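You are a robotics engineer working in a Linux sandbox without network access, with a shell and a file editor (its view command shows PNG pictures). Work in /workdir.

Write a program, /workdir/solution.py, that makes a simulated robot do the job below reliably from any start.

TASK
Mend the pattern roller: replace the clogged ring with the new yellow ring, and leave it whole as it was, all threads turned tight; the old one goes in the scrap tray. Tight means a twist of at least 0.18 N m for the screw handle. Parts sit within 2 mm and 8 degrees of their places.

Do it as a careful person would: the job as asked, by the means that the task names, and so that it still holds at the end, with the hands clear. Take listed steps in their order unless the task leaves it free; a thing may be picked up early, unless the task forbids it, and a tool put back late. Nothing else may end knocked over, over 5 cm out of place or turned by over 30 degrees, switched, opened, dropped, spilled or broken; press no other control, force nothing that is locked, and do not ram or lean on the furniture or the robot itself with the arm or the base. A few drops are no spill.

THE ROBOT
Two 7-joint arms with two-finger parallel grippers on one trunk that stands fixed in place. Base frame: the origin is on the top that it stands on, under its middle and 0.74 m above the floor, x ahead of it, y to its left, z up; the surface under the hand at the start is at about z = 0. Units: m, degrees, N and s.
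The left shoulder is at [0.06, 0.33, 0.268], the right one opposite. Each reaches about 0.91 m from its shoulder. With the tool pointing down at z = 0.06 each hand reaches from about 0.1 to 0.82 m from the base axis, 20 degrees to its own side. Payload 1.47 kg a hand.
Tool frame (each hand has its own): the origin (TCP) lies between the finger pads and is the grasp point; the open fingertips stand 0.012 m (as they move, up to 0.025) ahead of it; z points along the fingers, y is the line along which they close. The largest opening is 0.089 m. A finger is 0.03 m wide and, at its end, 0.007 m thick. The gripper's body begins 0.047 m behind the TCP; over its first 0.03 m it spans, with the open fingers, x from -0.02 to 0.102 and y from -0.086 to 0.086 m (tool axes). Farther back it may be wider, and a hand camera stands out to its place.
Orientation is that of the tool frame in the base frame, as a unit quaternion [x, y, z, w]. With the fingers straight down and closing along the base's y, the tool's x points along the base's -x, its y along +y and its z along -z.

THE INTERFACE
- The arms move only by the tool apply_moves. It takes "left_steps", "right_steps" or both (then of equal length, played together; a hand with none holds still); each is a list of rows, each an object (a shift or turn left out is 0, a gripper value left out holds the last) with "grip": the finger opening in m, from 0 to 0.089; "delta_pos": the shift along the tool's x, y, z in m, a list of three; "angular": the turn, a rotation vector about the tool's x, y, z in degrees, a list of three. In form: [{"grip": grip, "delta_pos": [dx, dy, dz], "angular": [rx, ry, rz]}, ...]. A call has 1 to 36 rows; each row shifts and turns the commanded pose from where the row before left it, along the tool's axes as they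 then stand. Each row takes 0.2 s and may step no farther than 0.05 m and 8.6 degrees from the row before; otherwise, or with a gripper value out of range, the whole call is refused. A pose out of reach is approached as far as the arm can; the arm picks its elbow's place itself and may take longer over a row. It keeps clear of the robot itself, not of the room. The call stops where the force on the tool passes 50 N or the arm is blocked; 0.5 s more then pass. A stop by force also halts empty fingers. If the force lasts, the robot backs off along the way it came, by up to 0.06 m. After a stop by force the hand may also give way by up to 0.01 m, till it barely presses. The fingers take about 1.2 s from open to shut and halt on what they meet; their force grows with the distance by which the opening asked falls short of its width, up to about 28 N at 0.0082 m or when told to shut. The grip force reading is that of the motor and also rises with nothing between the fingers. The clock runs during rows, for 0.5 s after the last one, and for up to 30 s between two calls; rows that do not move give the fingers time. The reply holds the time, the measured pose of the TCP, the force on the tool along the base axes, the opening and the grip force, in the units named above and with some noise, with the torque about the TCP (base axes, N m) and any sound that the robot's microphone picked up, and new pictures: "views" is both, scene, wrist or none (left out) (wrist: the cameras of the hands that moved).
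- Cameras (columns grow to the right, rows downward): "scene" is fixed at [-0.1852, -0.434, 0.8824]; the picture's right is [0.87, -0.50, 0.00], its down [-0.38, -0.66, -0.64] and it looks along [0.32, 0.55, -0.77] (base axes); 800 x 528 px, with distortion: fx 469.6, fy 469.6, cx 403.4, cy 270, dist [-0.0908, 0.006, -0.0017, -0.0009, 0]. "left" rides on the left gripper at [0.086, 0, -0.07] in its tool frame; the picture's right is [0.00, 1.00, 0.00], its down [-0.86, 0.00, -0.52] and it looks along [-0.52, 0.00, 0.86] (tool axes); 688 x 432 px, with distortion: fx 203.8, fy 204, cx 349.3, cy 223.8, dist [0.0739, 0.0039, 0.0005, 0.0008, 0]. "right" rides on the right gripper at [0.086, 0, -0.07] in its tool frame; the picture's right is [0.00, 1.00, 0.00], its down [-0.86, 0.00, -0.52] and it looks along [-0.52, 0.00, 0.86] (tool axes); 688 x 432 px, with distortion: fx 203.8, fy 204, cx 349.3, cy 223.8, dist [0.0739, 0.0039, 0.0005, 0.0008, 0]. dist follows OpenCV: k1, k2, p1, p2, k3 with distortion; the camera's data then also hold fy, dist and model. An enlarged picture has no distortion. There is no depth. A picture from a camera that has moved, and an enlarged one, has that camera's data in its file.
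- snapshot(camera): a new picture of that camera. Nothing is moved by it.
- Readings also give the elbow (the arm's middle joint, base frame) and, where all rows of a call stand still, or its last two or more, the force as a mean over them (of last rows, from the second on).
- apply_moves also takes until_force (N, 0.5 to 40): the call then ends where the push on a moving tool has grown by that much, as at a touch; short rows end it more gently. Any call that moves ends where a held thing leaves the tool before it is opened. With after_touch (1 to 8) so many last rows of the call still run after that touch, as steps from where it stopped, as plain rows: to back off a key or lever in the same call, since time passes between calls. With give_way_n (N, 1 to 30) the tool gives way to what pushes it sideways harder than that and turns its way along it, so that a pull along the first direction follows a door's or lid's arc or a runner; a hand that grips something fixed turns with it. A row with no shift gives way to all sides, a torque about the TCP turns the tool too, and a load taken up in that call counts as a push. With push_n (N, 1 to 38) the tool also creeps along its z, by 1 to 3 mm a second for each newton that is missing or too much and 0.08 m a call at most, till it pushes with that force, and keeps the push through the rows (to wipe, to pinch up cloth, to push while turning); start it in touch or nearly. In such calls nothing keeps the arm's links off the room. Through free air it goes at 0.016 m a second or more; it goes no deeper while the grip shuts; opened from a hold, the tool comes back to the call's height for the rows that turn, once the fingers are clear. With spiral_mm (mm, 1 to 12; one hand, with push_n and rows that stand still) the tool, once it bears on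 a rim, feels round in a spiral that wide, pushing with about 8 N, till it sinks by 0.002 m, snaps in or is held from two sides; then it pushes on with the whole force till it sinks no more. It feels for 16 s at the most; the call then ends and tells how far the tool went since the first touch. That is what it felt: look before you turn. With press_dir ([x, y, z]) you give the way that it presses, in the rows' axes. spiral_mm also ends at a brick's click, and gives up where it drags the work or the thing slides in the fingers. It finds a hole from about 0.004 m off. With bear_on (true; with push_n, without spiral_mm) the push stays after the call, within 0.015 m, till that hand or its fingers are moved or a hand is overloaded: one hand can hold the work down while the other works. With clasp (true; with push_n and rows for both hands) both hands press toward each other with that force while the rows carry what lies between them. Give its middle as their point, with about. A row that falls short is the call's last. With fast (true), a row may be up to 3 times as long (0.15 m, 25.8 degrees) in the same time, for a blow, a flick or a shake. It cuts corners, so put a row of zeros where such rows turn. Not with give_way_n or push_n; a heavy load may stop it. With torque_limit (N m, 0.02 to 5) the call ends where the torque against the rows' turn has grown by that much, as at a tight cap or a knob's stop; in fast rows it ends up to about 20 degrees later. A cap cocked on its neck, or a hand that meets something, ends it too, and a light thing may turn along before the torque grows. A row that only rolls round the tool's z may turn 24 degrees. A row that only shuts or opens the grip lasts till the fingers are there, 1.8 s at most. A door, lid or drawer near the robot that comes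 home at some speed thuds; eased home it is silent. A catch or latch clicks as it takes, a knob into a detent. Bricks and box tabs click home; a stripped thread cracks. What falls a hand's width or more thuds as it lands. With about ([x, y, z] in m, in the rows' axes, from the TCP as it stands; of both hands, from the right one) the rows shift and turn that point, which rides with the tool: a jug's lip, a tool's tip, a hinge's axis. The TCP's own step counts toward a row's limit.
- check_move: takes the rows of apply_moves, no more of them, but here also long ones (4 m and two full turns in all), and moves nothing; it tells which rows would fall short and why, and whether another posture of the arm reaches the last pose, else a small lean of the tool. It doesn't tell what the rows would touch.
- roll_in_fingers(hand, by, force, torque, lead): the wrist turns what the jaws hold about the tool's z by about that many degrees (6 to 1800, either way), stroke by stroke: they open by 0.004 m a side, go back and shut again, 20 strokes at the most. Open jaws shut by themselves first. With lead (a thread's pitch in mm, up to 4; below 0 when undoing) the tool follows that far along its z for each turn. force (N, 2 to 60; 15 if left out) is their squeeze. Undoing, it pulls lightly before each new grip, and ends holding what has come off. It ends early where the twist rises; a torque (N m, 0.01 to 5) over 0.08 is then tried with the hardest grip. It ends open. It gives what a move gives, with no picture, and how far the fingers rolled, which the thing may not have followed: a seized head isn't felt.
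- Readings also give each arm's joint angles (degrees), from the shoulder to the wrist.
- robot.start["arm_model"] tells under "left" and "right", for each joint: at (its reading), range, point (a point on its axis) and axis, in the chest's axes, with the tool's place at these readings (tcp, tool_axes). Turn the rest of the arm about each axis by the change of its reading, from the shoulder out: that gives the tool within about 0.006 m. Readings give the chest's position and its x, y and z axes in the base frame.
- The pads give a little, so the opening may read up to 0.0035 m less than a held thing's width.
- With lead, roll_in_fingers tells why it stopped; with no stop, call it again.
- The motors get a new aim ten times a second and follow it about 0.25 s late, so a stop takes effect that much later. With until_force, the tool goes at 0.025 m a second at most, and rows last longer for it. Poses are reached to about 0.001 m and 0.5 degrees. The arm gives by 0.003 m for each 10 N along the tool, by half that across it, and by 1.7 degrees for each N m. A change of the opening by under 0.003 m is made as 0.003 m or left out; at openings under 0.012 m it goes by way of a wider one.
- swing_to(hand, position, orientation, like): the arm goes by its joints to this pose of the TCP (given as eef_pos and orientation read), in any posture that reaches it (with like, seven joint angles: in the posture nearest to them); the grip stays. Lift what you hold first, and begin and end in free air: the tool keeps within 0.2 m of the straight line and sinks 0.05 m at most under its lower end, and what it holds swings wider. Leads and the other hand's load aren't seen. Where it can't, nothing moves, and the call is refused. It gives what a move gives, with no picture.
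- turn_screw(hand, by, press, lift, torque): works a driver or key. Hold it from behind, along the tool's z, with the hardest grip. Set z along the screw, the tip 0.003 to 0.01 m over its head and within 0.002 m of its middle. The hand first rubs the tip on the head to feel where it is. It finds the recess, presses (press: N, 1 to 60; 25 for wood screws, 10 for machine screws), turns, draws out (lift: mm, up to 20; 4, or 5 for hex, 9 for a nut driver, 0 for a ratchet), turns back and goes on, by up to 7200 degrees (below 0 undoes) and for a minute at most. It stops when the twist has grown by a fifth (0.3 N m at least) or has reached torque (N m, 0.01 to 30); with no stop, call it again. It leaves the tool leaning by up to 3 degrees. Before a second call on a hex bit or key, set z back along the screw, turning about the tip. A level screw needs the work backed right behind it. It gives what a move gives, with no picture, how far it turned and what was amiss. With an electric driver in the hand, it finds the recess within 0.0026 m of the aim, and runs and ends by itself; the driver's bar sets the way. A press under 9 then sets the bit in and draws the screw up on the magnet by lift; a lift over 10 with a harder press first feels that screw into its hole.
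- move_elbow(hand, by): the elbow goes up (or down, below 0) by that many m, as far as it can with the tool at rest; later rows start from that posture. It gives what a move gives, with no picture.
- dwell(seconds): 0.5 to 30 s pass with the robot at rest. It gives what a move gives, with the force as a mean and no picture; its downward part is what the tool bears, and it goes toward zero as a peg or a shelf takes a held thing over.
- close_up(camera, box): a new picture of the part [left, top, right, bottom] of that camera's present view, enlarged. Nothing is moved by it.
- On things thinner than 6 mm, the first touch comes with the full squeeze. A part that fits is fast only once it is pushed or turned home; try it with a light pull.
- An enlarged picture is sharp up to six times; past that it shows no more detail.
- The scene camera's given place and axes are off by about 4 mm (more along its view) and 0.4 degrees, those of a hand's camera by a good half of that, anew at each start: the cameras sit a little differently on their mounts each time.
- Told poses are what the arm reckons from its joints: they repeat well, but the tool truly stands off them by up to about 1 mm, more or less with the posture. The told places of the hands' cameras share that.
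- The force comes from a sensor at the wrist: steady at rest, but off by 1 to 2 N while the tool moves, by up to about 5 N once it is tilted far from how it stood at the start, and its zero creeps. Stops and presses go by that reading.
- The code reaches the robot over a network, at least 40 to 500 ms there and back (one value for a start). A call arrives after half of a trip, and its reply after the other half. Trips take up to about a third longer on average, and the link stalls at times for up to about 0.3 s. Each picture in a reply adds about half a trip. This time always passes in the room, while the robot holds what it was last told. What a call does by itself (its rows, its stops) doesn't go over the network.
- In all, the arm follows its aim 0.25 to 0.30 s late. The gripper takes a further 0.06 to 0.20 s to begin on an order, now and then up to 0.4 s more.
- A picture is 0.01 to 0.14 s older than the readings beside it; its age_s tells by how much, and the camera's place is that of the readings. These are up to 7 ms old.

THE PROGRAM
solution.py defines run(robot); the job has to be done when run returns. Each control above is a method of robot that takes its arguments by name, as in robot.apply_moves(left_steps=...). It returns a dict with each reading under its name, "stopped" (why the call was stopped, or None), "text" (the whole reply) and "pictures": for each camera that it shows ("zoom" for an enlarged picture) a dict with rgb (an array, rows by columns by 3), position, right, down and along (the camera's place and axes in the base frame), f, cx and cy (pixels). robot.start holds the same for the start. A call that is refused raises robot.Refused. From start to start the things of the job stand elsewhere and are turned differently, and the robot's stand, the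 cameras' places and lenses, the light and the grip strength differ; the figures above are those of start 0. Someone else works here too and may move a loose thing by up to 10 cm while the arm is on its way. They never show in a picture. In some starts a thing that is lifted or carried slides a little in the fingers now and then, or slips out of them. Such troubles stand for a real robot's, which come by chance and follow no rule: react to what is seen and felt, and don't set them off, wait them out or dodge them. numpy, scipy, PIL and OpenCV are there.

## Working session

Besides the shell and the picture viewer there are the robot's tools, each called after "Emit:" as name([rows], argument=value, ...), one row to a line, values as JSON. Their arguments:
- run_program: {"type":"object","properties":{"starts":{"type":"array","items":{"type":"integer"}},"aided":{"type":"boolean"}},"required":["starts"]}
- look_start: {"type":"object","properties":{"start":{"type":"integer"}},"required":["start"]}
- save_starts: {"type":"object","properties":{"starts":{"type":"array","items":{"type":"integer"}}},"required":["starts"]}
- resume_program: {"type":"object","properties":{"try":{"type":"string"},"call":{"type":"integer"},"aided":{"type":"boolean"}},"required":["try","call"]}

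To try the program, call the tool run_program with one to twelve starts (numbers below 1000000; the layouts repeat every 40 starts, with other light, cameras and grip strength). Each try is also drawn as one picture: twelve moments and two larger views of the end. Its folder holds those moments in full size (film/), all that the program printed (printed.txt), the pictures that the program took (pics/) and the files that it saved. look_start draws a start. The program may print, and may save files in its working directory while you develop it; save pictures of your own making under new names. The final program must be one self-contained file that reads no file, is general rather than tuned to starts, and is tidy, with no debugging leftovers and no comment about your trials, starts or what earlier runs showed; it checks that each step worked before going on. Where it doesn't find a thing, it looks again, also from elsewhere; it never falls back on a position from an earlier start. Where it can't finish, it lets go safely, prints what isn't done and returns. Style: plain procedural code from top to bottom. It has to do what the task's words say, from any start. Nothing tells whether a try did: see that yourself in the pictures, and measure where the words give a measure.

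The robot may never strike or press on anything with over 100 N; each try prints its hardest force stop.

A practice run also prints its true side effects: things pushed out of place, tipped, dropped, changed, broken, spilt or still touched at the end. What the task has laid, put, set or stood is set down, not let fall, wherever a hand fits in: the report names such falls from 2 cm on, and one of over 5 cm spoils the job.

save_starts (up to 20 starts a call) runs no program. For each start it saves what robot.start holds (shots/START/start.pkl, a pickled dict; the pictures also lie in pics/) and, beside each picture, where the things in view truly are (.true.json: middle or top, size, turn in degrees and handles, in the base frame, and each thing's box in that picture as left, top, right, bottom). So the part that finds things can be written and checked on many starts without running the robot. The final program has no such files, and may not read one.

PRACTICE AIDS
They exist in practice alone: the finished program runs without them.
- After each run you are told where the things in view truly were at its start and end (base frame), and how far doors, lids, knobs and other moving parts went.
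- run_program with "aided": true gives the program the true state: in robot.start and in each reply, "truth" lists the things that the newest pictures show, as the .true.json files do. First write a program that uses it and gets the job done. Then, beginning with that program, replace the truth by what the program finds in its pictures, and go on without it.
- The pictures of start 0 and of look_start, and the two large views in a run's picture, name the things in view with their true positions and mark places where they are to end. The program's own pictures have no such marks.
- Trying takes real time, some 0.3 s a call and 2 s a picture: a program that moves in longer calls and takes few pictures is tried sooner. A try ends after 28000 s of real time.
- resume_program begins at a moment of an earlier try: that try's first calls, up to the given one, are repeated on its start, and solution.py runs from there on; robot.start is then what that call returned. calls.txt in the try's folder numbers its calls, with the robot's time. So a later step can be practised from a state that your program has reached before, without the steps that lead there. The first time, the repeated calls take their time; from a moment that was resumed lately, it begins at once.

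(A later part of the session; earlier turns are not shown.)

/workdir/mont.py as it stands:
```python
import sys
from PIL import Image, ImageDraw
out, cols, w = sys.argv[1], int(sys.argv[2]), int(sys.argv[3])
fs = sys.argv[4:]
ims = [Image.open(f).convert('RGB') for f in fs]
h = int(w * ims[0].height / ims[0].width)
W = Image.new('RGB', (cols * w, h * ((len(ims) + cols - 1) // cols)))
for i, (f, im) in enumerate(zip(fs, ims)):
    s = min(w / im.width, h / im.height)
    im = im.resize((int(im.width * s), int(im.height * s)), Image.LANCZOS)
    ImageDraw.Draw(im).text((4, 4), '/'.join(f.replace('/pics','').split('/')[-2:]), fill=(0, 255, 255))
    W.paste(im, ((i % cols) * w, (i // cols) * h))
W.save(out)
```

```bash
cd /workdir; grep -vE "^go.*None" runs/010_start1/printed.txt | cut -c1-230; ls runs/010_start1/pics | grep png | tr '\n' ' '; P=runs/010_start1/pics; python3 mont.py v/a.png 4 480 $(ls $P/*_zoom.png)
```

```text
grip 0.0 0.024 27.4 [-2.2, -2.8, 16.8] [0.1299, 0.142, 0.2191] None
go [ 0.3   -0.3    0.036] err [-1.3 -0.6 14.8] ang 0.0 stopped in row 1 (right hand): the force on the tool changed by as much as was asked; the commanded pose now lies on the row's line, as far along as the tool got [-1.0, -0.4, 
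    clock: 318.4 | right_eef_pos: [0.2987, -0.3006, 0.0508] | right_orientation: [0.002, 1.0, 0.001, -0.001] | right_force: [-1.0, -0.4, 1.1] | right_ft_torque: [0.05, -0.05, 0.01] | right_width: 0.024 | right_grip_force: 28.1 | r
grip 0.05 0.0499 0.0 [-0.6, -0.1, 0.5] [0.2995, -0.3014, 0.0509] None
grip 0.0 0.046 25.5 [-0.4, -0.4, 0.9] [0.1301, 0.1408, 0.1688] None
      T red ring [0.13, 0.14, 0.203] -89.0 0
go [ 0.22  -0.24   0.021] err [-0.3 -0.7  5. ] ang 0.16 stopped in row 1 (right hand): the force on the tool changed by as much as was asked; the commanded pose now lies on the row's line, as far along as the tool got [-0.8, -0.3,
grip 0.064 0.064 0.0 [-0.5, -0.2, 0.4] [0.22, -0.24, 0.0259] None
grip 0.0 0.0319 27.8 [-0.5, -0.3, 1.2] [0.131, 0.1399, 0.161] None
      T spacer [0.13, 0.14, 0.111] -89.0 0
      T spacer [0.129, 0.14, 0.199] -89.0 0
go [ 0.3    -0.2     0.0226] err [0.4 0.1 4.2] ang 0.11 stopped in row 1 (right hand): the force on the tool changed by as much as was asked; the commanded pose now lies on the row's line, as far along as the tool got [-0.5, 0.0, 
grip 0.048 0.048 0.0 [-0.4, -0.2, 0.5] [0.3004, -0.2, 0.0268] None
grip 0.0 0.046 26.9 [-0.5, -0.2, 0.8] [0.1301, 0.1394, 0.1415] None
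      T blue ring [0.13, 0.14, 0.203] -89.0 0
go [ 0.22  -0.15   0.021] err [0.1 0.3 4.4] ang 0.0 stopped in row 1 (right hand): the force on the tool changed by as much as was asked; the commanded pose now lies on the row's line, as far along as the tool got [-0.7, 0.0, 1.3]
grip 0.064 0.064 0.0 [-0.5, -0.2, 0.4] [0.2201, -0.1498, 0.0253] None
grip 0.0 0.0319 28.0 [-0.4, 0.1, 1.2] [0.1299, 0.1399, 0.1341] None
      T spacer [0.13, 0.14, 0.198] -89.0 0
      T spacer [0.3, -0.2, 0.005] -89.0 0
go [ 0.3    -0.11    0.0226] err [0.3 0.3 3.8] ang 0.11 stopped in row 1 (right hand): the force on the tool changed by as much as was asked; the commanded pose now lies on the row's line, as far along as the tool got [-0.4, -0.2,
grip 0.048 0.048 0.2 [-0.5, -0.2, 0.6] [0.3004, -0.1096, 0.0265] None
grip 0.0 0.0451 25.4 [-0.7, -3.6, 7.0] [0.1309, 0.1406, 0.1215] None
      T clogged ring [0.13, 0.138, 0.198] -89.0 1
225_right.png 226_zoom.png 232_right.png 233_zoom.png 237_right.png 238_zoom.png 241_right.png 242_zoom.png 244_right.png 245_zoom.png 246_right.png 253_right.png 254_zoom.png 257_right.png 258_zoom.png 261_right.png 262_zoom.png 265_right.png 266_zoom.png 267_right.png 273_right.png 274_zoom.png 277_right.png 278_zoom.png 282_right.png 283_zoom.png 285_right.png 286_zoom.png 287_right.png 293_right.png 294_zoom.png 298_right.png 299_zoom.png 302_right.png 303_zoom.png 305_right.png 306_zoom.png 307_right.png 314_right.png 315_zoom.png 318_right.png 320_right.png 321_zoom.png 324_right.png 325_zoom.png 327_right.png 328_zoom.png 329_right.png 
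```

View /workdir/v/a.png

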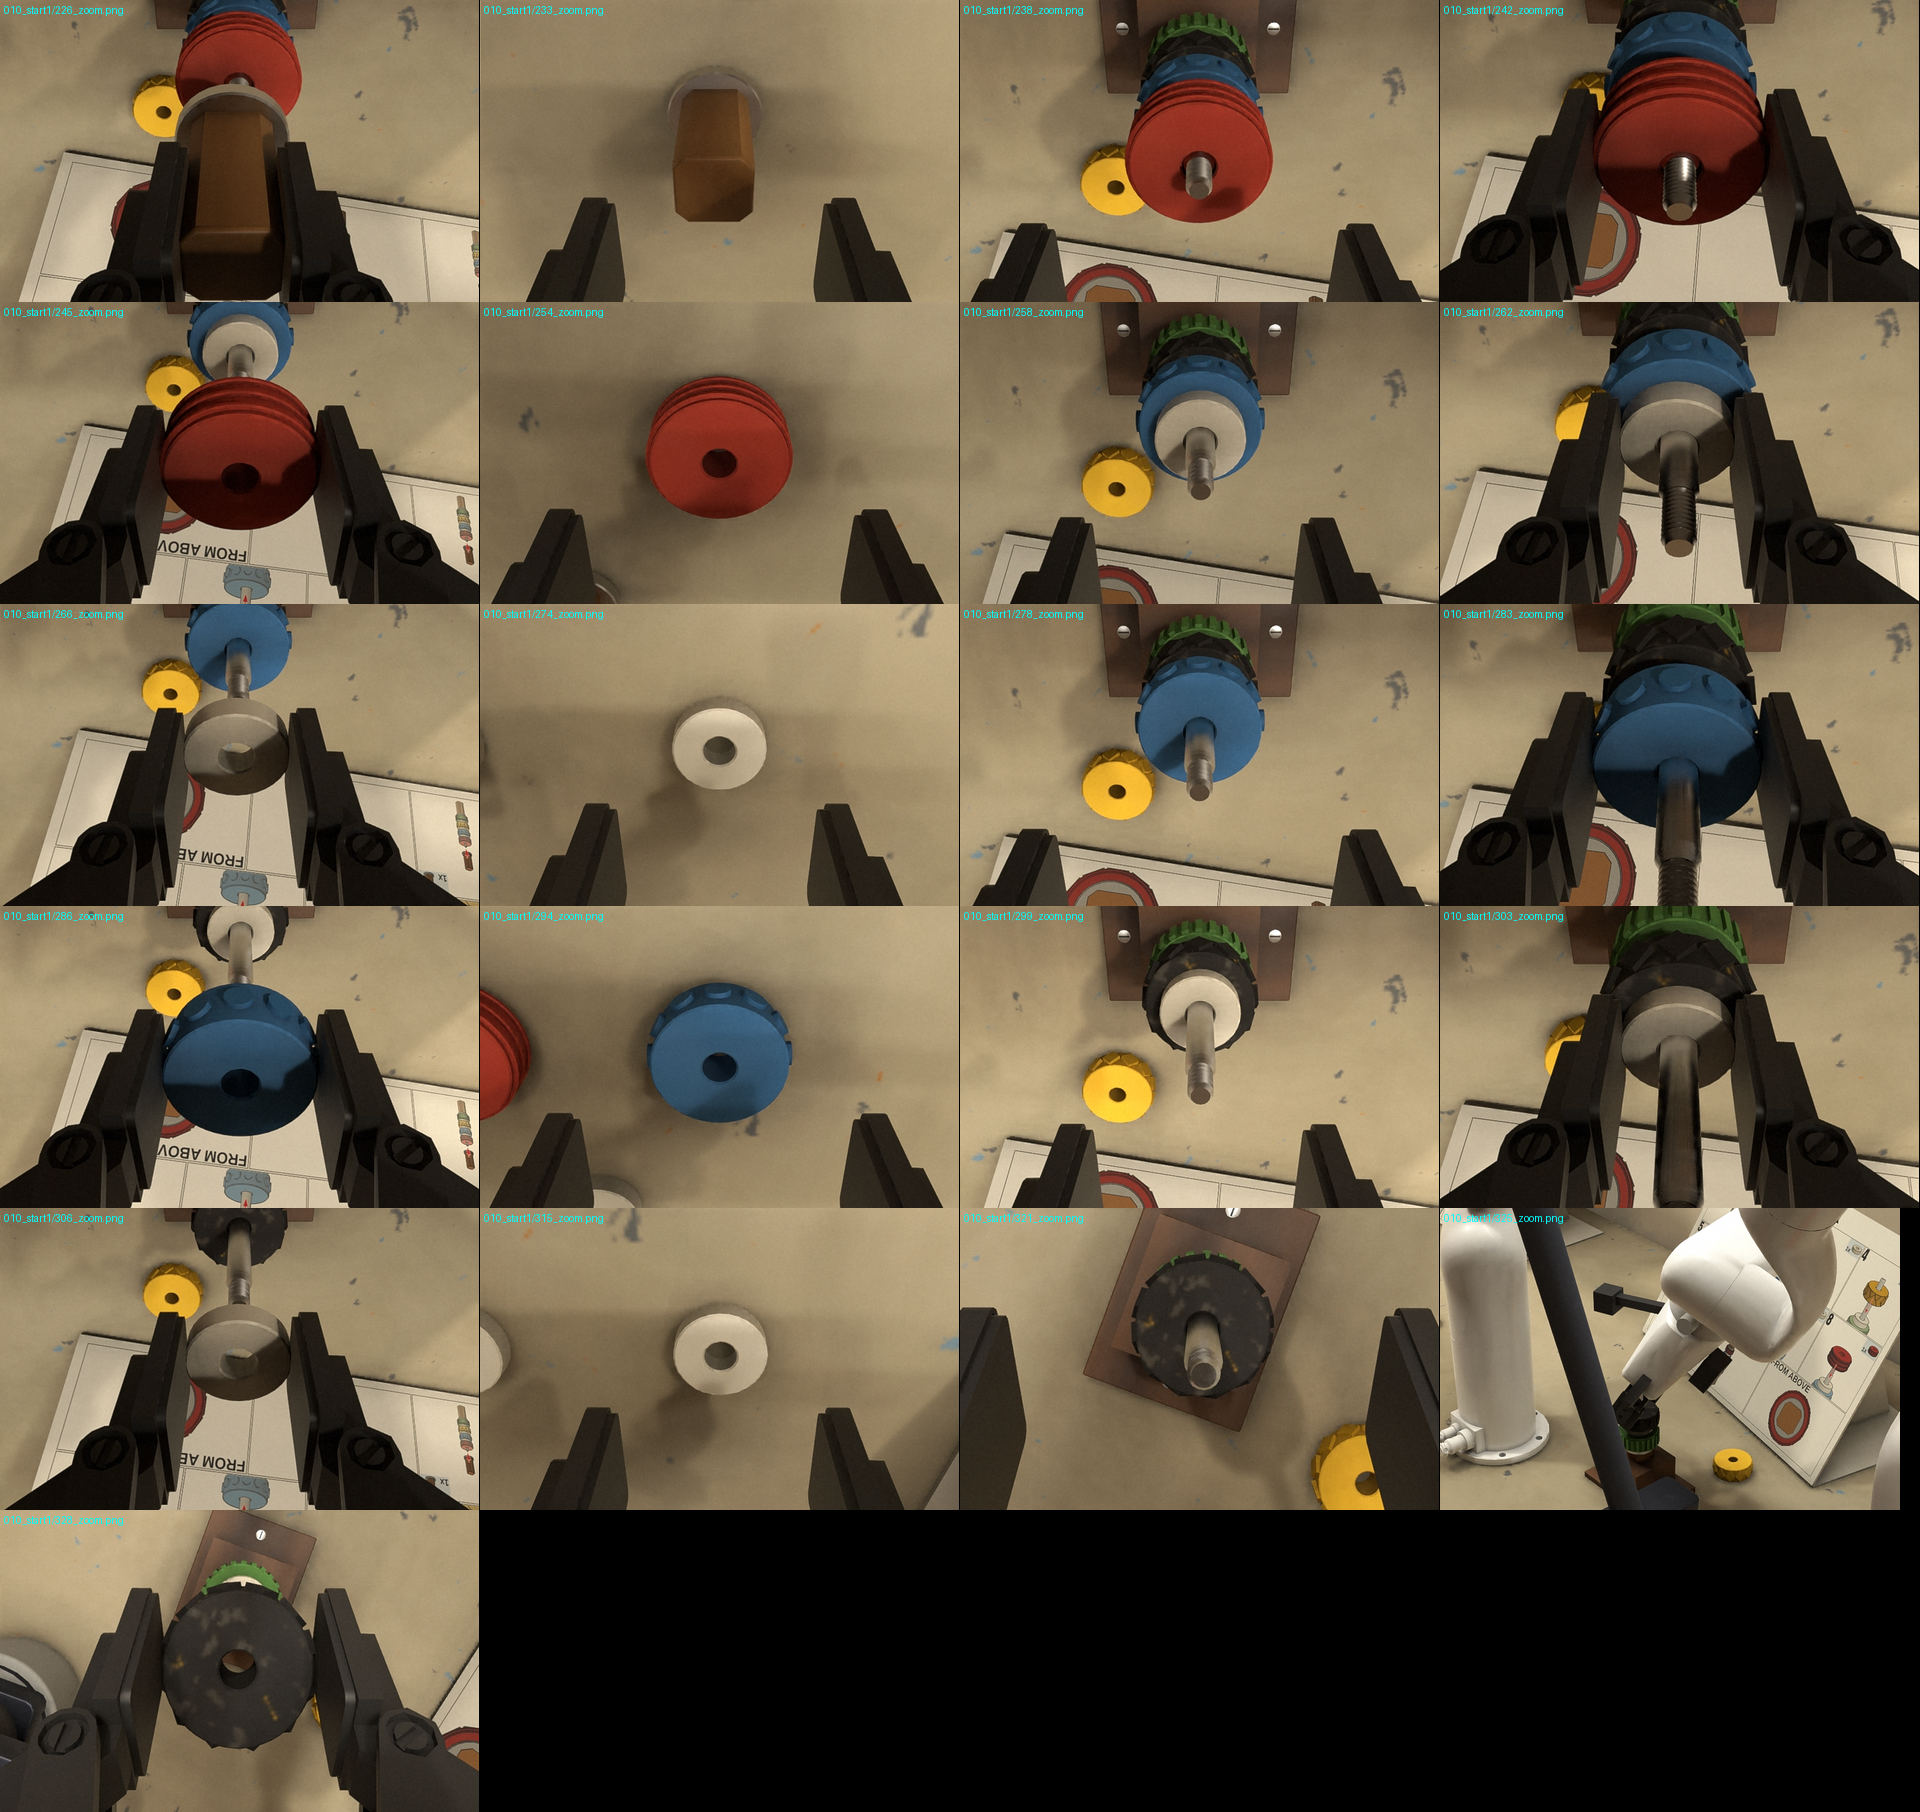

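```bash
cd /workdir; head -5 runs/010_start1/printed.txt | cut -c1-250; grep "^go" runs/010_start1/printed.txt | grep "stopped in" | head -1 | cut -c1-400; P=runs/010_start1/pics; python3 mont.py v/a.png 2 688 $P/324_right.png $P/302_right.png; ls runs/010_start1/film
```

```text
go [0.13 0.14 0.21] err [-0.2  2.   9.1] ang 0.32 None [-2.5, -3.0, 16.9] 0.024 [39.0, 2.5, 43.1, 116.3, -1.7, 61.7, -97.2] 308.9
grip 0.0 0.024 27.4 [-2.2, -2.8, 16.8] [0.1299, 0.142, 0.2191] None
go [0.13 0.14 0.25] err [ 0.  -2.1 -9.9] ang 0.38 None [-0.1, -0.3, -0.4] 0.024 [38.7, 0.2, 42.8, 114.7, 0.0, 65.0, -98.3] 311.0
go [ 0.3  -0.3   0.25] err [0.4 0.7 0.8] ang 0.16 None [-0.3, -0.2, -0.2] 0.024 [21.1, -49.4, -10.6, 151.7, -8.0, 77.3, -163.8] 315.2
go [ 0.3  -0.3   0.05] err [-1.  -0.6  0.9] ang 0.16 None [0.0, -0.1, 0.3] 0.024 [20.8, -24.9, -18.6, 174.1, -15.1, 30.6, -162.9] 317.3
go [ 0.3   -0.3    0.036] err [-1.3 -0.6 14.8] ang 0.0 stopped in row 1 (right hand): the force on the tool changed by as much as was asked; the commanded pose now lies on the row's line, as far along as the tool got [-1.0, -0.4, 1.1] 0.024 [20.8, -25.0, -18.7, 174.2, -15.2, 30.6, -162.9] 318.4
00_0s.png
01_26s.png
02_48s.png
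03_72s.png
04_95s.png
05_121s.png
06_151s.png
07_189s.png
08_236s.png
09_293s.png
10_366s.png
11_453s.png
```

View /workdir/v/a.png

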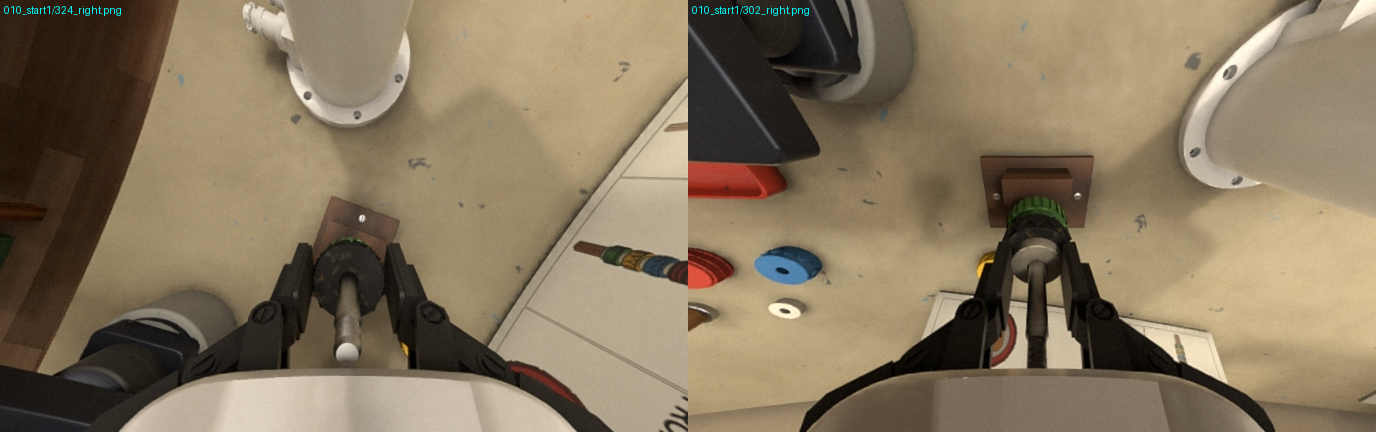

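```bash
cd /workdir; cat > dev.py <<'EOF'
import json, numpy as np, cv2
from PIL import Image
def load(path):
    path = path.replace('.png', '')
    d = json.load(open(path + '.json'))
    p = {k: (np.array(v) if isinstance(v, list) else v) for k, v in d.items()}
    p['rgb'] = np.array(Image.open(path + '.png').convert('RGB'))
    return p
def proj(p, X):
    d = np.asarray(X) - p['position']
    z = np.maximum(d @ p['along'], 1e-3)
    x, y = d @ p['right'] / z, d @ p['down'] / z
    k = p.get('dist', np.zeros(5)); r2 = x * x + y * y
    s = 1 + k[0] * r2 + k[1] * r2 * r2
    return np.stack([p['cx'] + p['f'] * (x * s + 2 * k[2] * x * y + k[3] * (r2 + 2 * x * x)), p['cy'] + p.get('fy', p['f']) * (y * s + k[2] * (r2 + 2 * y * y) + 2 * k[3] * x * y)], -1)
def rect(p, c, half, res):
    g = np.arange(-half, half, res)
    X = np.stack([c[0] - g[:, None] + 0 * g[None], c[1] - g[None] + 0 * g[:, None], np.full((len(g), len(g)), c[2])], -1)
    uv = proj(p, X).astype(np.float32)
    return cv2.remap(p['rgb'], uv[..., 0], uv[..., 1], cv2.INTER_CUBIC)
EOF
python3 - <<'EOF'
import sys; sys.path.insert(0,'/workdir')
from dev import *
P='/workdir/runs/010_start1/pics/'
items=[('254',(0.22,-0.24,0.018)),('294',(0.22,-0.15,0.018)),('274',(0.3,-0.2,0.009)),('233',(0.3,-0.301,0.054)),('233',(0.3,-0.301,0.004)),('258',(0.13,0.14,0.174)),('321',(0.13,0.14,0.107)),('../../005_start1/pics/006',(0.13,0.14,0.215))]
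out=[]
for f,c in items:
    im=rect(load(P+f+'_zoom'),c,0.03,0.000125).copy()
    for k in range(0,480,40):
        cv2.line(im,(k,236),(k,244),(0,255,255),1); cv2.line(im,(236,k),(244,k),(0,255,255),1)
    out.append(im)
Image.fromarray(np.vstack([np.hstack(out[:4]),np.hstack(out[4:])])).save('/workdir/v/a.png')
print(load(P+'254_zoom')['rgb'].shape, load(P+'254_zoom')['f'])
EOF
```

```text
(433, 688, 3) 723.1
```

View /workdir/v/a.png

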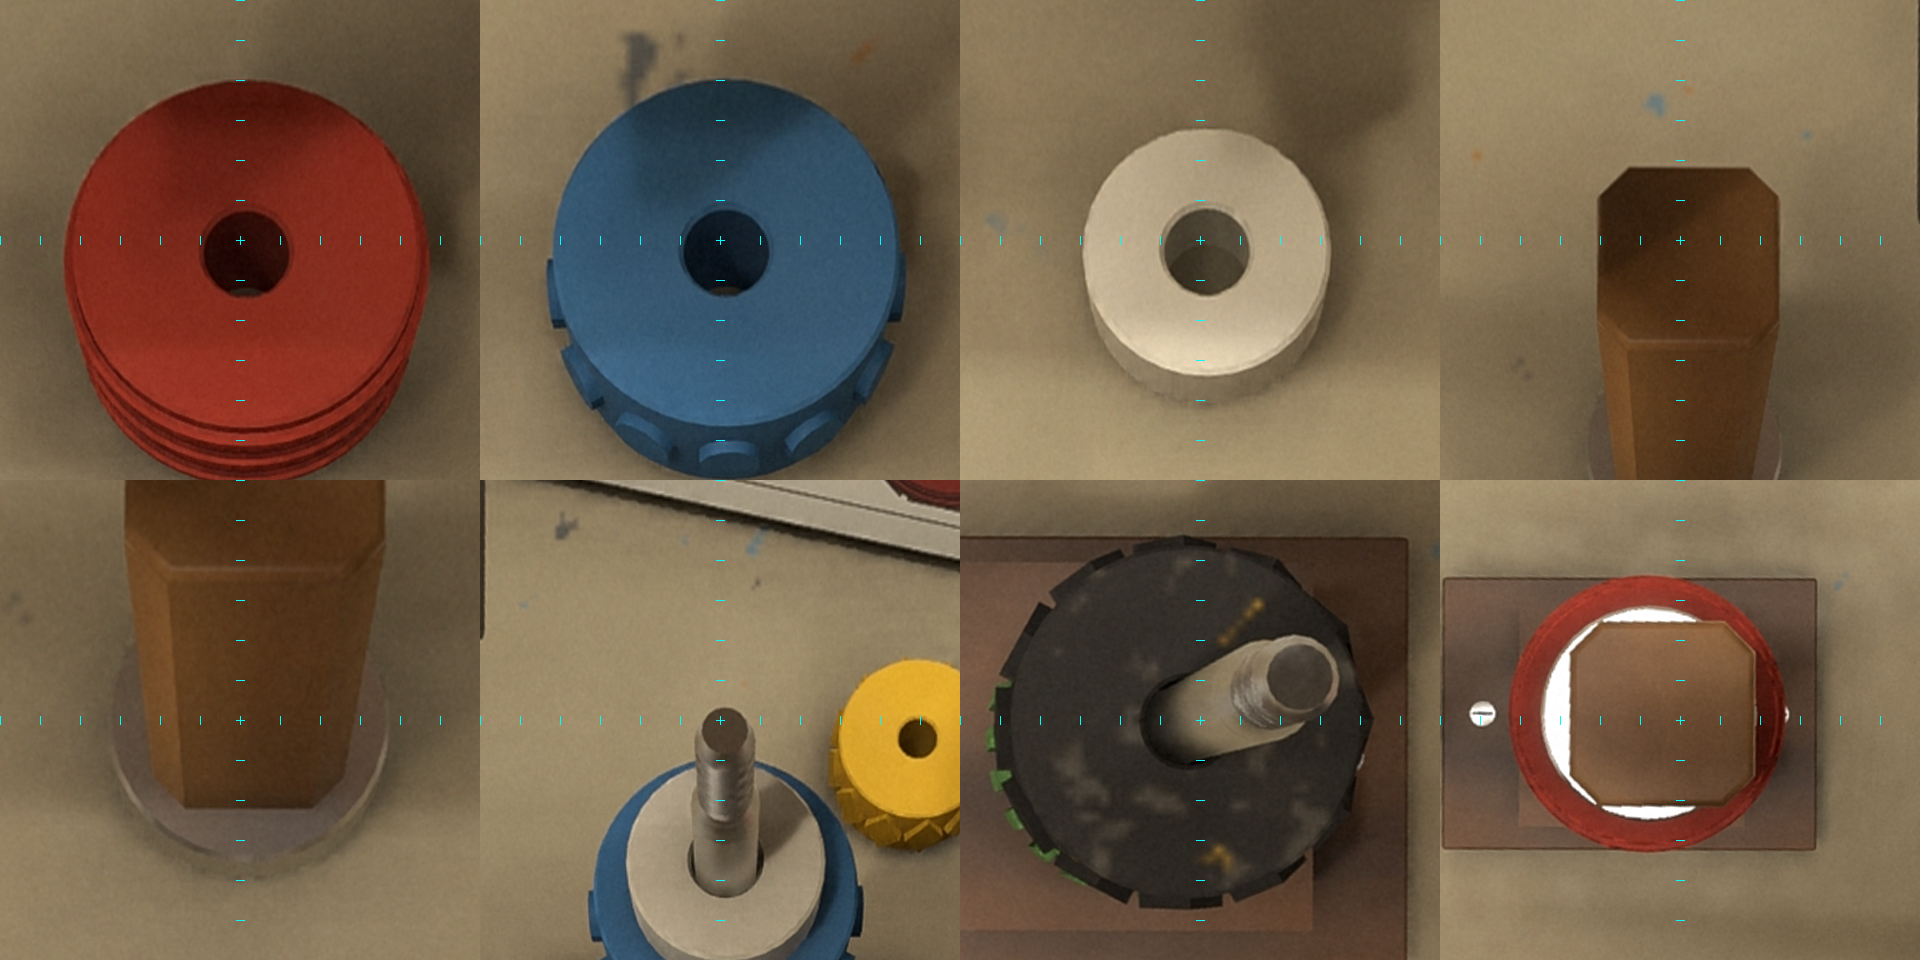

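```bash
mkdir -p /workdir/src; cd /workdir; cat > src/a_head.py <<'EOF'
"""Mend the pattern roller: strip the spindle down to the clogged ring, scrap that ring,
thread on the yellow one, rebuild the stack and screw the handle tight.

A pose is [x, y, z, yaw, tilt]: yaw is the bearing of the camera's side of the hand, and
tilt raises that side from the fingers-down attitude. A part's place is the middle of its foot.
"""
import itertools

import cv2
import numpy as np
from scipy import ndimage
from scipy.spatial.transform import Rotation

UP = np.array([0.0, 0.0, 1.0])

# The parts: form, outer radius, height, width in the jaws, height of the foot on the spindle.
PARTS = {
    'handle': dict(form='handle', radius=0.018, height=0.054, width=0.024, seat=0.161),
    'red ring': dict(form='ring', radius=0.024, height=0.018, width=0.048, seat=0.143),
    'upper spacer': dict(form='spacer', radius=0.016, height=0.009, width=0.032, seat=0.134),
    'blue ring': dict(form='ring', radius=0.024, height=0.018, width=0.048, seat=0.116),
    'lower spacer': dict(form='spacer', radius=0.016, height=0.009, width=0.032, seat=0.107),
    'clogged ring': dict(form='ring', radius=0.024, height=0.018, width=0.048, seat=0.089),
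    'yellow ring': dict(form='ring', radius=0.024, height=0.018, width=0.048, seat=0.089),
}
SPINDLE_TOP = 0.174
PITCH = 0.00125
DEEP_TILT = 40.0        # keeps the palm off the spindle's tip at the lowest ring


class Trouble(Exception):
    """A step that could not be made to work."""


def turned(axis, degrees):
    return Rotation.from_rotvec(np.asarray(axis, float) * np.radians(degrees)).as_matrix()


def bearing(degrees):
    return np.array([np.cos(np.radians(degrees)), np.sin(np.radians(degrees)), 0.0])


def attitude(yaw, tilt):
    """The tool's axes as columns."""
    c, s = np.cos(np.radians(tilt)), np.sin(np.radians(tilt))
    x, z = c * bearing(yaw) + s * UP, s * bearing(yaw) - c * UP
    return np.column_stack([x, np.cross(z, x), z])

EOF
cat > src/b_fit.py <<'EOF'

# ---------------------------------------------------------------- fitting shapes to pictures

def project(view, points):
    """Pixels of points of the base frame, with the lens's distortion."""
    d = np.asarray(points, float) - view['position']
    depth = np.maximum(d @ view['along'], 1e-3)
    x, y = np.clip(d @ view['right'] / depth, -4, 4), np.clip(d @ view['down'] / depth, -4, 4)
    k1, k2, p1, p2 = view.get('dist', np.zeros(5))[:4]
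    r2 = x * x + y * y
    gain = 1 + k1 * r2 + k2 * r2 * r2
    u = x * gain + 2 * p1 * x * y + p2 * (r2 + 2 * x * x)
    v = y * gain + 2 * p2 * x * y + p1 * (r2 + 2 * y * y)
    return np.stack([view['cx'] + view['f'] * u, view['cy'] + view.get('fy', view['f']) * v], -1)


def sample(image, pixels):
    """The image's values at pixels (an array ending in an axis of two); zero outside."""
    flat = pixels.reshape(-1, 2).astype(np.float32)
    padded = np.pad(flat, ((0, -len(flat) % 1024), (0, 0))).reshape(-1, 1024, 2)
    values = cv2.remap(image, padded, None, cv2.INTER_LINEAR)
    return values.reshape(-1, *image.shape[2:])[:len(flat)].reshape(pixels.shape[:-1] + image.shape[2:])


def thin_edges(view):
    """One-pixel edges as doubled-angle vectors, of nearly one length for faint and strong ones."""
    if 'edges' not in view:
        image = cv2.GaussianBlur(np.log(view['rgb'].astype(np.float32) + 12), (0, 0), 1.3)
        gx, gy = (cv2.Sobel(image, cv2.CV_32F, *d, scale=1 / 8) for d in ((1, 0), (0, 1)))
        a, b = (gx * gx - gy * gy).sum(-1), 2 * (gx * gy).sum(-1)
        size, angle = np.hypot(a, b) ** 0.5, np.arctan2(b, a) / 2
        grid = np.dstack(np.meshgrid(np.arange(size.shape[1]), np.arange(size.shape[0])))
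        step = np.dstack([np.cos(angle), np.sin(angle)])
        ridge = (size >= sample(size, grid + step)) & (size > sample(size, grid - step))
        floor = max(3 * np.median(size), 0.012)
        weight = ridge * size ** 2 / (size ** 2 + floor ** 2)
        view['edges'] = np.dstack([weight * np.cos(2 * angle), weight * np.sin(2 * angle)]).astype(np.float32)
    return view['edges']


def circle(radius, z, count):
    a = np.arange(count) * 2 * np.pi / count
    return np.column_stack([radius * np.cos(a), radius * np.sin(a), np.full(count, z), -np.sin(a), np.cos(a), 0 * a])


def segment(start, end, count):
    start, end = np.array(start, float), np.array(end, float)
    along = (end - start) / np.linalg.norm(end - start)
    return np.column_stack([start + np.outer((np.arange(count) + 0.5) / count, end - start), np.tile(along, (count, 1))])


def outline(form):
    """Points (from the foot's middle) and directions of a form's sharp edges."""
    if form == 'ring':
        return np.vstack([circle(0.0219, 0.018, 72), circle(0.0057, 0.018, 36)])
    if form == 'spacer':
        return np.vstack([circle(0.0158, 0.009, 64), circle(0.0057, 0.009, 32)])
    edges = [circle(0.0178, 0.004, 72)]
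    if form == 'roller':
        edges.append(circle(0.0219, 0.0, 72))
    for quarter in range(4):
        a, b, c = (turned(UP, 90 * quarter) @ p for p in ([0.012, -0.008, 0], [0.012, 0.008, 0], [0.008, 0.012, 0]))
        for z in (0.004, 0.0538):
            edges += [segment(a + z * UP, b + z * UP, 10), segment(b + z * UP, c + z * UP, 3)]
        edges += [segment(p + 0.004 * UP, p + 0.054 * UP, 12) for p in (a, b)]
    return np.vstack(edges)


def in_sight(form, points, eye):
    """Which points of a form its own body does not hide from the eye (both in the form's frame)."""
    if form in ('ring', 'spacer'):
        return np.ones(len(points), bool)
    rays = (eye - points) / np.linalg.norm(eye - points, axis=1, keepdims=True)
    x, y, z = np.moveaxis(points[:, None] + rays[:, None] * np.arange(0.001, 0.07, 0.001)[:, None], -1, 0)
    shaft = (np.maximum(abs(x), abs(y)) < 0.0118) & (abs(x) + abs(y) < 0.0197) & (z > 0) & (z < 0.0536)
    collar = (np.hypot(x, y) < 0.0176) & (z > 0) & (z < 0.0038)
    return ~(shaft | collar).any(1)


def agreement(view, field, form, feet, axes):
    """For each foot, the share of the form's visible edges that the picture shows."""
    edges = outline(form)
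    edges = edges[in_sight(form, edges[:, :3], (view['position'] - feet.mean(0)) @ axes)]
    points = feet[:, None] + edges[:, :3] @ axes.T
    pixels = project(view, points)
    du, dv = np.moveaxis(project(view, points + 0.0005 * edges[:, 3:] @ axes.T) - pixels, -1, 0)
    found = sample(field, pixels)
    match = (found[..., 0] * (dv * dv - du * du) - found[..., 1] * 2 * du * dv) / (du * du + dv * dv + 1e-9)
    return np.clip(match, -0.2, 1).mean(1)


def fit(view, form, foot, axes, shifts, pivot=UP, swing=0.0):
    """The best pose of a form near the given one: shifted by up to each vector of shifts, and
    turned about pivot through its middle by up to swing degrees. Gives (score, foot, axes)."""
    shifts = np.array(shifts, float)
    reach = np.linalg.norm(shifts, axis=1)
    middle = UP * outline(form)[:, 2].max() / 2
    scale = view['f'] / ((foot - view['position']) @ view['along'])
    leads = [(0.0, np.asarray(foot, float), axes)]
    for blur, keep in ((0.001, 4), (0.0005, 2), (0.00025, 1), (0.0001, 1)):
        sigma = max(blur * scale, 1.0)
        field = cv2.GaussianBlur(thin_edges(view), (0, 0), sigma) * sigma * 2.5
        step, turn = 1.3 * blur, 3000 * blur
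        grid = np.array(list(itertools.product(*(np.arange(-np.ceil(r / step), r / step + 1) for r in reach))))
        grid = grid * step @ (shifts / np.linalg.norm(shifts, axis=1, keepdims=True))
        trials = []
        for _, foot, axes in leads:
            for angle in np.arange(-np.ceil(swing / turn), swing / turn + 0.999) * turn:
                new = turned(pivot, angle) @ axes
                feet = foot + (axes - new) @ middle + grid
                scores = agreement(view, field, form, feet, new)
                trials += [(scores[i], feet[i], new) for i in np.argsort(-scores)[:keep]]
        leads = sorted(trials, key=lambda trial: -trial[0])[:keep]
        reach, swing = np.minimum(reach, 1.2 * step), min(swing, 1.2 * turn)
    return leads[0]

EOF
cat > t_fit.py <<'EOF'
import sys,time; sys.path.insert(0,'/workdir')
from dev import *
exec(open('/workdir/src/a_head.py').read()+open('/workdir/src/b_fit.py').read())
np.set_printoptions(precision=2, suppress=True)
def draw(v,form,foot,axes):
    e=outline(form); e=e[in_sight(form,e[:,:3],(v['position']-foot)@axes)]
    im=v['rgb'].copy()
    for u in project(v,foot+e[:,:3]@axes.T): cv2.circle(im,(int(u[0]*16),int(u[1]*16)),16,(0,255,0),-1,cv2.LINE_AA,4)
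    return im
if __name__=='__main__':
  P='/workdir/runs/010_start1/pics/'
  items=[('254','ring',(0.22,-0.24,0)),('294','ring',(0.22,-0.15,0)),('274','spacer',(0.3,-0.2,0)),('233','handle',(0.3,-0.301,0)),('258','spacer',(0.13,0.14,0.134)),('321','ring',(0.13,0.14,0.089)),('../../005_start1/pics/006','roller',(0.13,0.14,0.161)),('../../005_start1/pics/010','roller',(0.13,0.14,0.161)),
  ('245','ring',(0.13,0.14,0.194)),('266','spacer',(0.129,0.14,0.1945)),('286','ring',(0.13,0.14,0.194)),('306','spacer',(0.13,0.14,0.1935)),('328','ring',(0.13,0.138,0.189)),('226','handle',(0.13,0.138,0.19))]
  out=[]
  for f,form,c in items:
    v=load(P+f+'_zoom'); c=np.array(c); t=time.time()
    s,foot,ax=fit(v,form,c,np.eye(3),np.eye(3)[:2]*0.012,UP,45 if form in('handle','roller') else 0)
    t=time.time()-t
    s3,foot3,ax3=fit(v,form,foot,ax,np.eye(3)*0.006,v['right'],9)
    print(f[-3:],form,round(s,2),(foot-c)*1000,np.degrees(Rotation.from_matrix(ax).as_rotvec()),round(t,2),'| free',round(s3,2),(foot3-c)*1000,np.degrees(Rotation.from_matrix(ax3).as_rotvec()))
    out.append(cv2.resize(draw(v,form,foot3,ax3),(480,302),interpolation=cv2.INTER_AREA))
  out+=[out[0]*0]*(-len(out)%4)
  Image.fromarray(np.vstack([np.hstack(out[i:i+4]) for i in range(0,len(out),4)])).save('/workdir/v/a.png')
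EOF
time python3 t_fit.py
```

```text
254 ring 0.62 [-1.62 -0.97  0.  ] [0. 0. 0.] 0.09 | free 0.66 [-2.64 -1.1   0.91] [0.  1.5 0. ]
294 ring 0.53 [-1.49 -0.84  0.  ] [0. 0. 0.] 0.06 | free 0.76 [-0.21 -0.72 -2.01] [-0.  -0.3 -0. ]
274 spacer 0.48 [-1.3  -0.97  0.  ] [0. 0. 0.] 0.05 | free 0.82 [ 0.65 -0.78 -3.58] [0. 0. 0.]
233 handle 0.4 [ 0.98 -1.17  0.  ] [ 0.   0.  -0.6] 0.4 | free 0.63 [ 3.98 -1.17 -6.15] [ 0.   -2.25 -0.6 ]
258 spacer 0.52 [-0.84 -0.52  0.  ] [0. 0. 0.] 0.06 | free 0.67 [ 0.53 -0.52 -2.99] [-0.   -0.15 -0.  ]
321 ring 0.6 [-0.32  1.82  0.  ] [0. 0. 0.] 0.06 | free 0.6 [-0.37  2.08  0.13] [ 0.84  0.31 -0.  ]
006 roller 0.41 [0.65 1.95 0.  ] [0.  0.  4.2] 0.39 | free 0.49 [ 0.86  2.09 -4.81] [ 0.3  -0.04  4.2 ]
010 roller 0.27 [2.08 0.65 0.  ] [ 0.    0.   -1.35] 0.5 | free 0.36 [ 1.21  2.58 -1.88] [-0.6   0.05 -1.35]
245 ring 0.36 [-4.68  0.78  0.  ] [0. 0. 0.] 0.06 | free 0.63 [ 3.59 -0.39 -6.88] [-0.01 -2.55 -0.  ]
266 spacer 0.33 [-2.08 -0.98  0.  ] [0. 0. 0.] 0.05 | free 0.67 [ 2.72 -0.98 -5.78] [-0.  -1.5 -0. ]
286 ring 0.27 [-3.25  1.3   0.  ] [0. 0. 0.] 0.05 | free 0.68 [ 4.19 -0.46 -6.49] [-0.01 -2.7  -0.  ]
306 spacer 0.31 [-1.82 -0.45  0.  ] [0. 0. 0.] 0.05 | free 0.67 [ 2.37 -0.59 -5.2 ] [-0.  -1.2 -0. ]
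328 ring 0.36 [-0.85  3.12  0.  ] [0. 0. 0.] 0.05 | free 0.61 [ 0.13 -0.91 -5.69] [-7.89 -2.88  0.02]
226 handle 0.36 [ 0.78 -1.3   0.  ] [ 0.   0.  -3.6] 0.42 | free 0.48 [ 5.5  -0.78 -7.86] [-0.02  0.75 -3.6 ]
real	0m8.818s
user	0m8.549s
sys	0m0.522s
```

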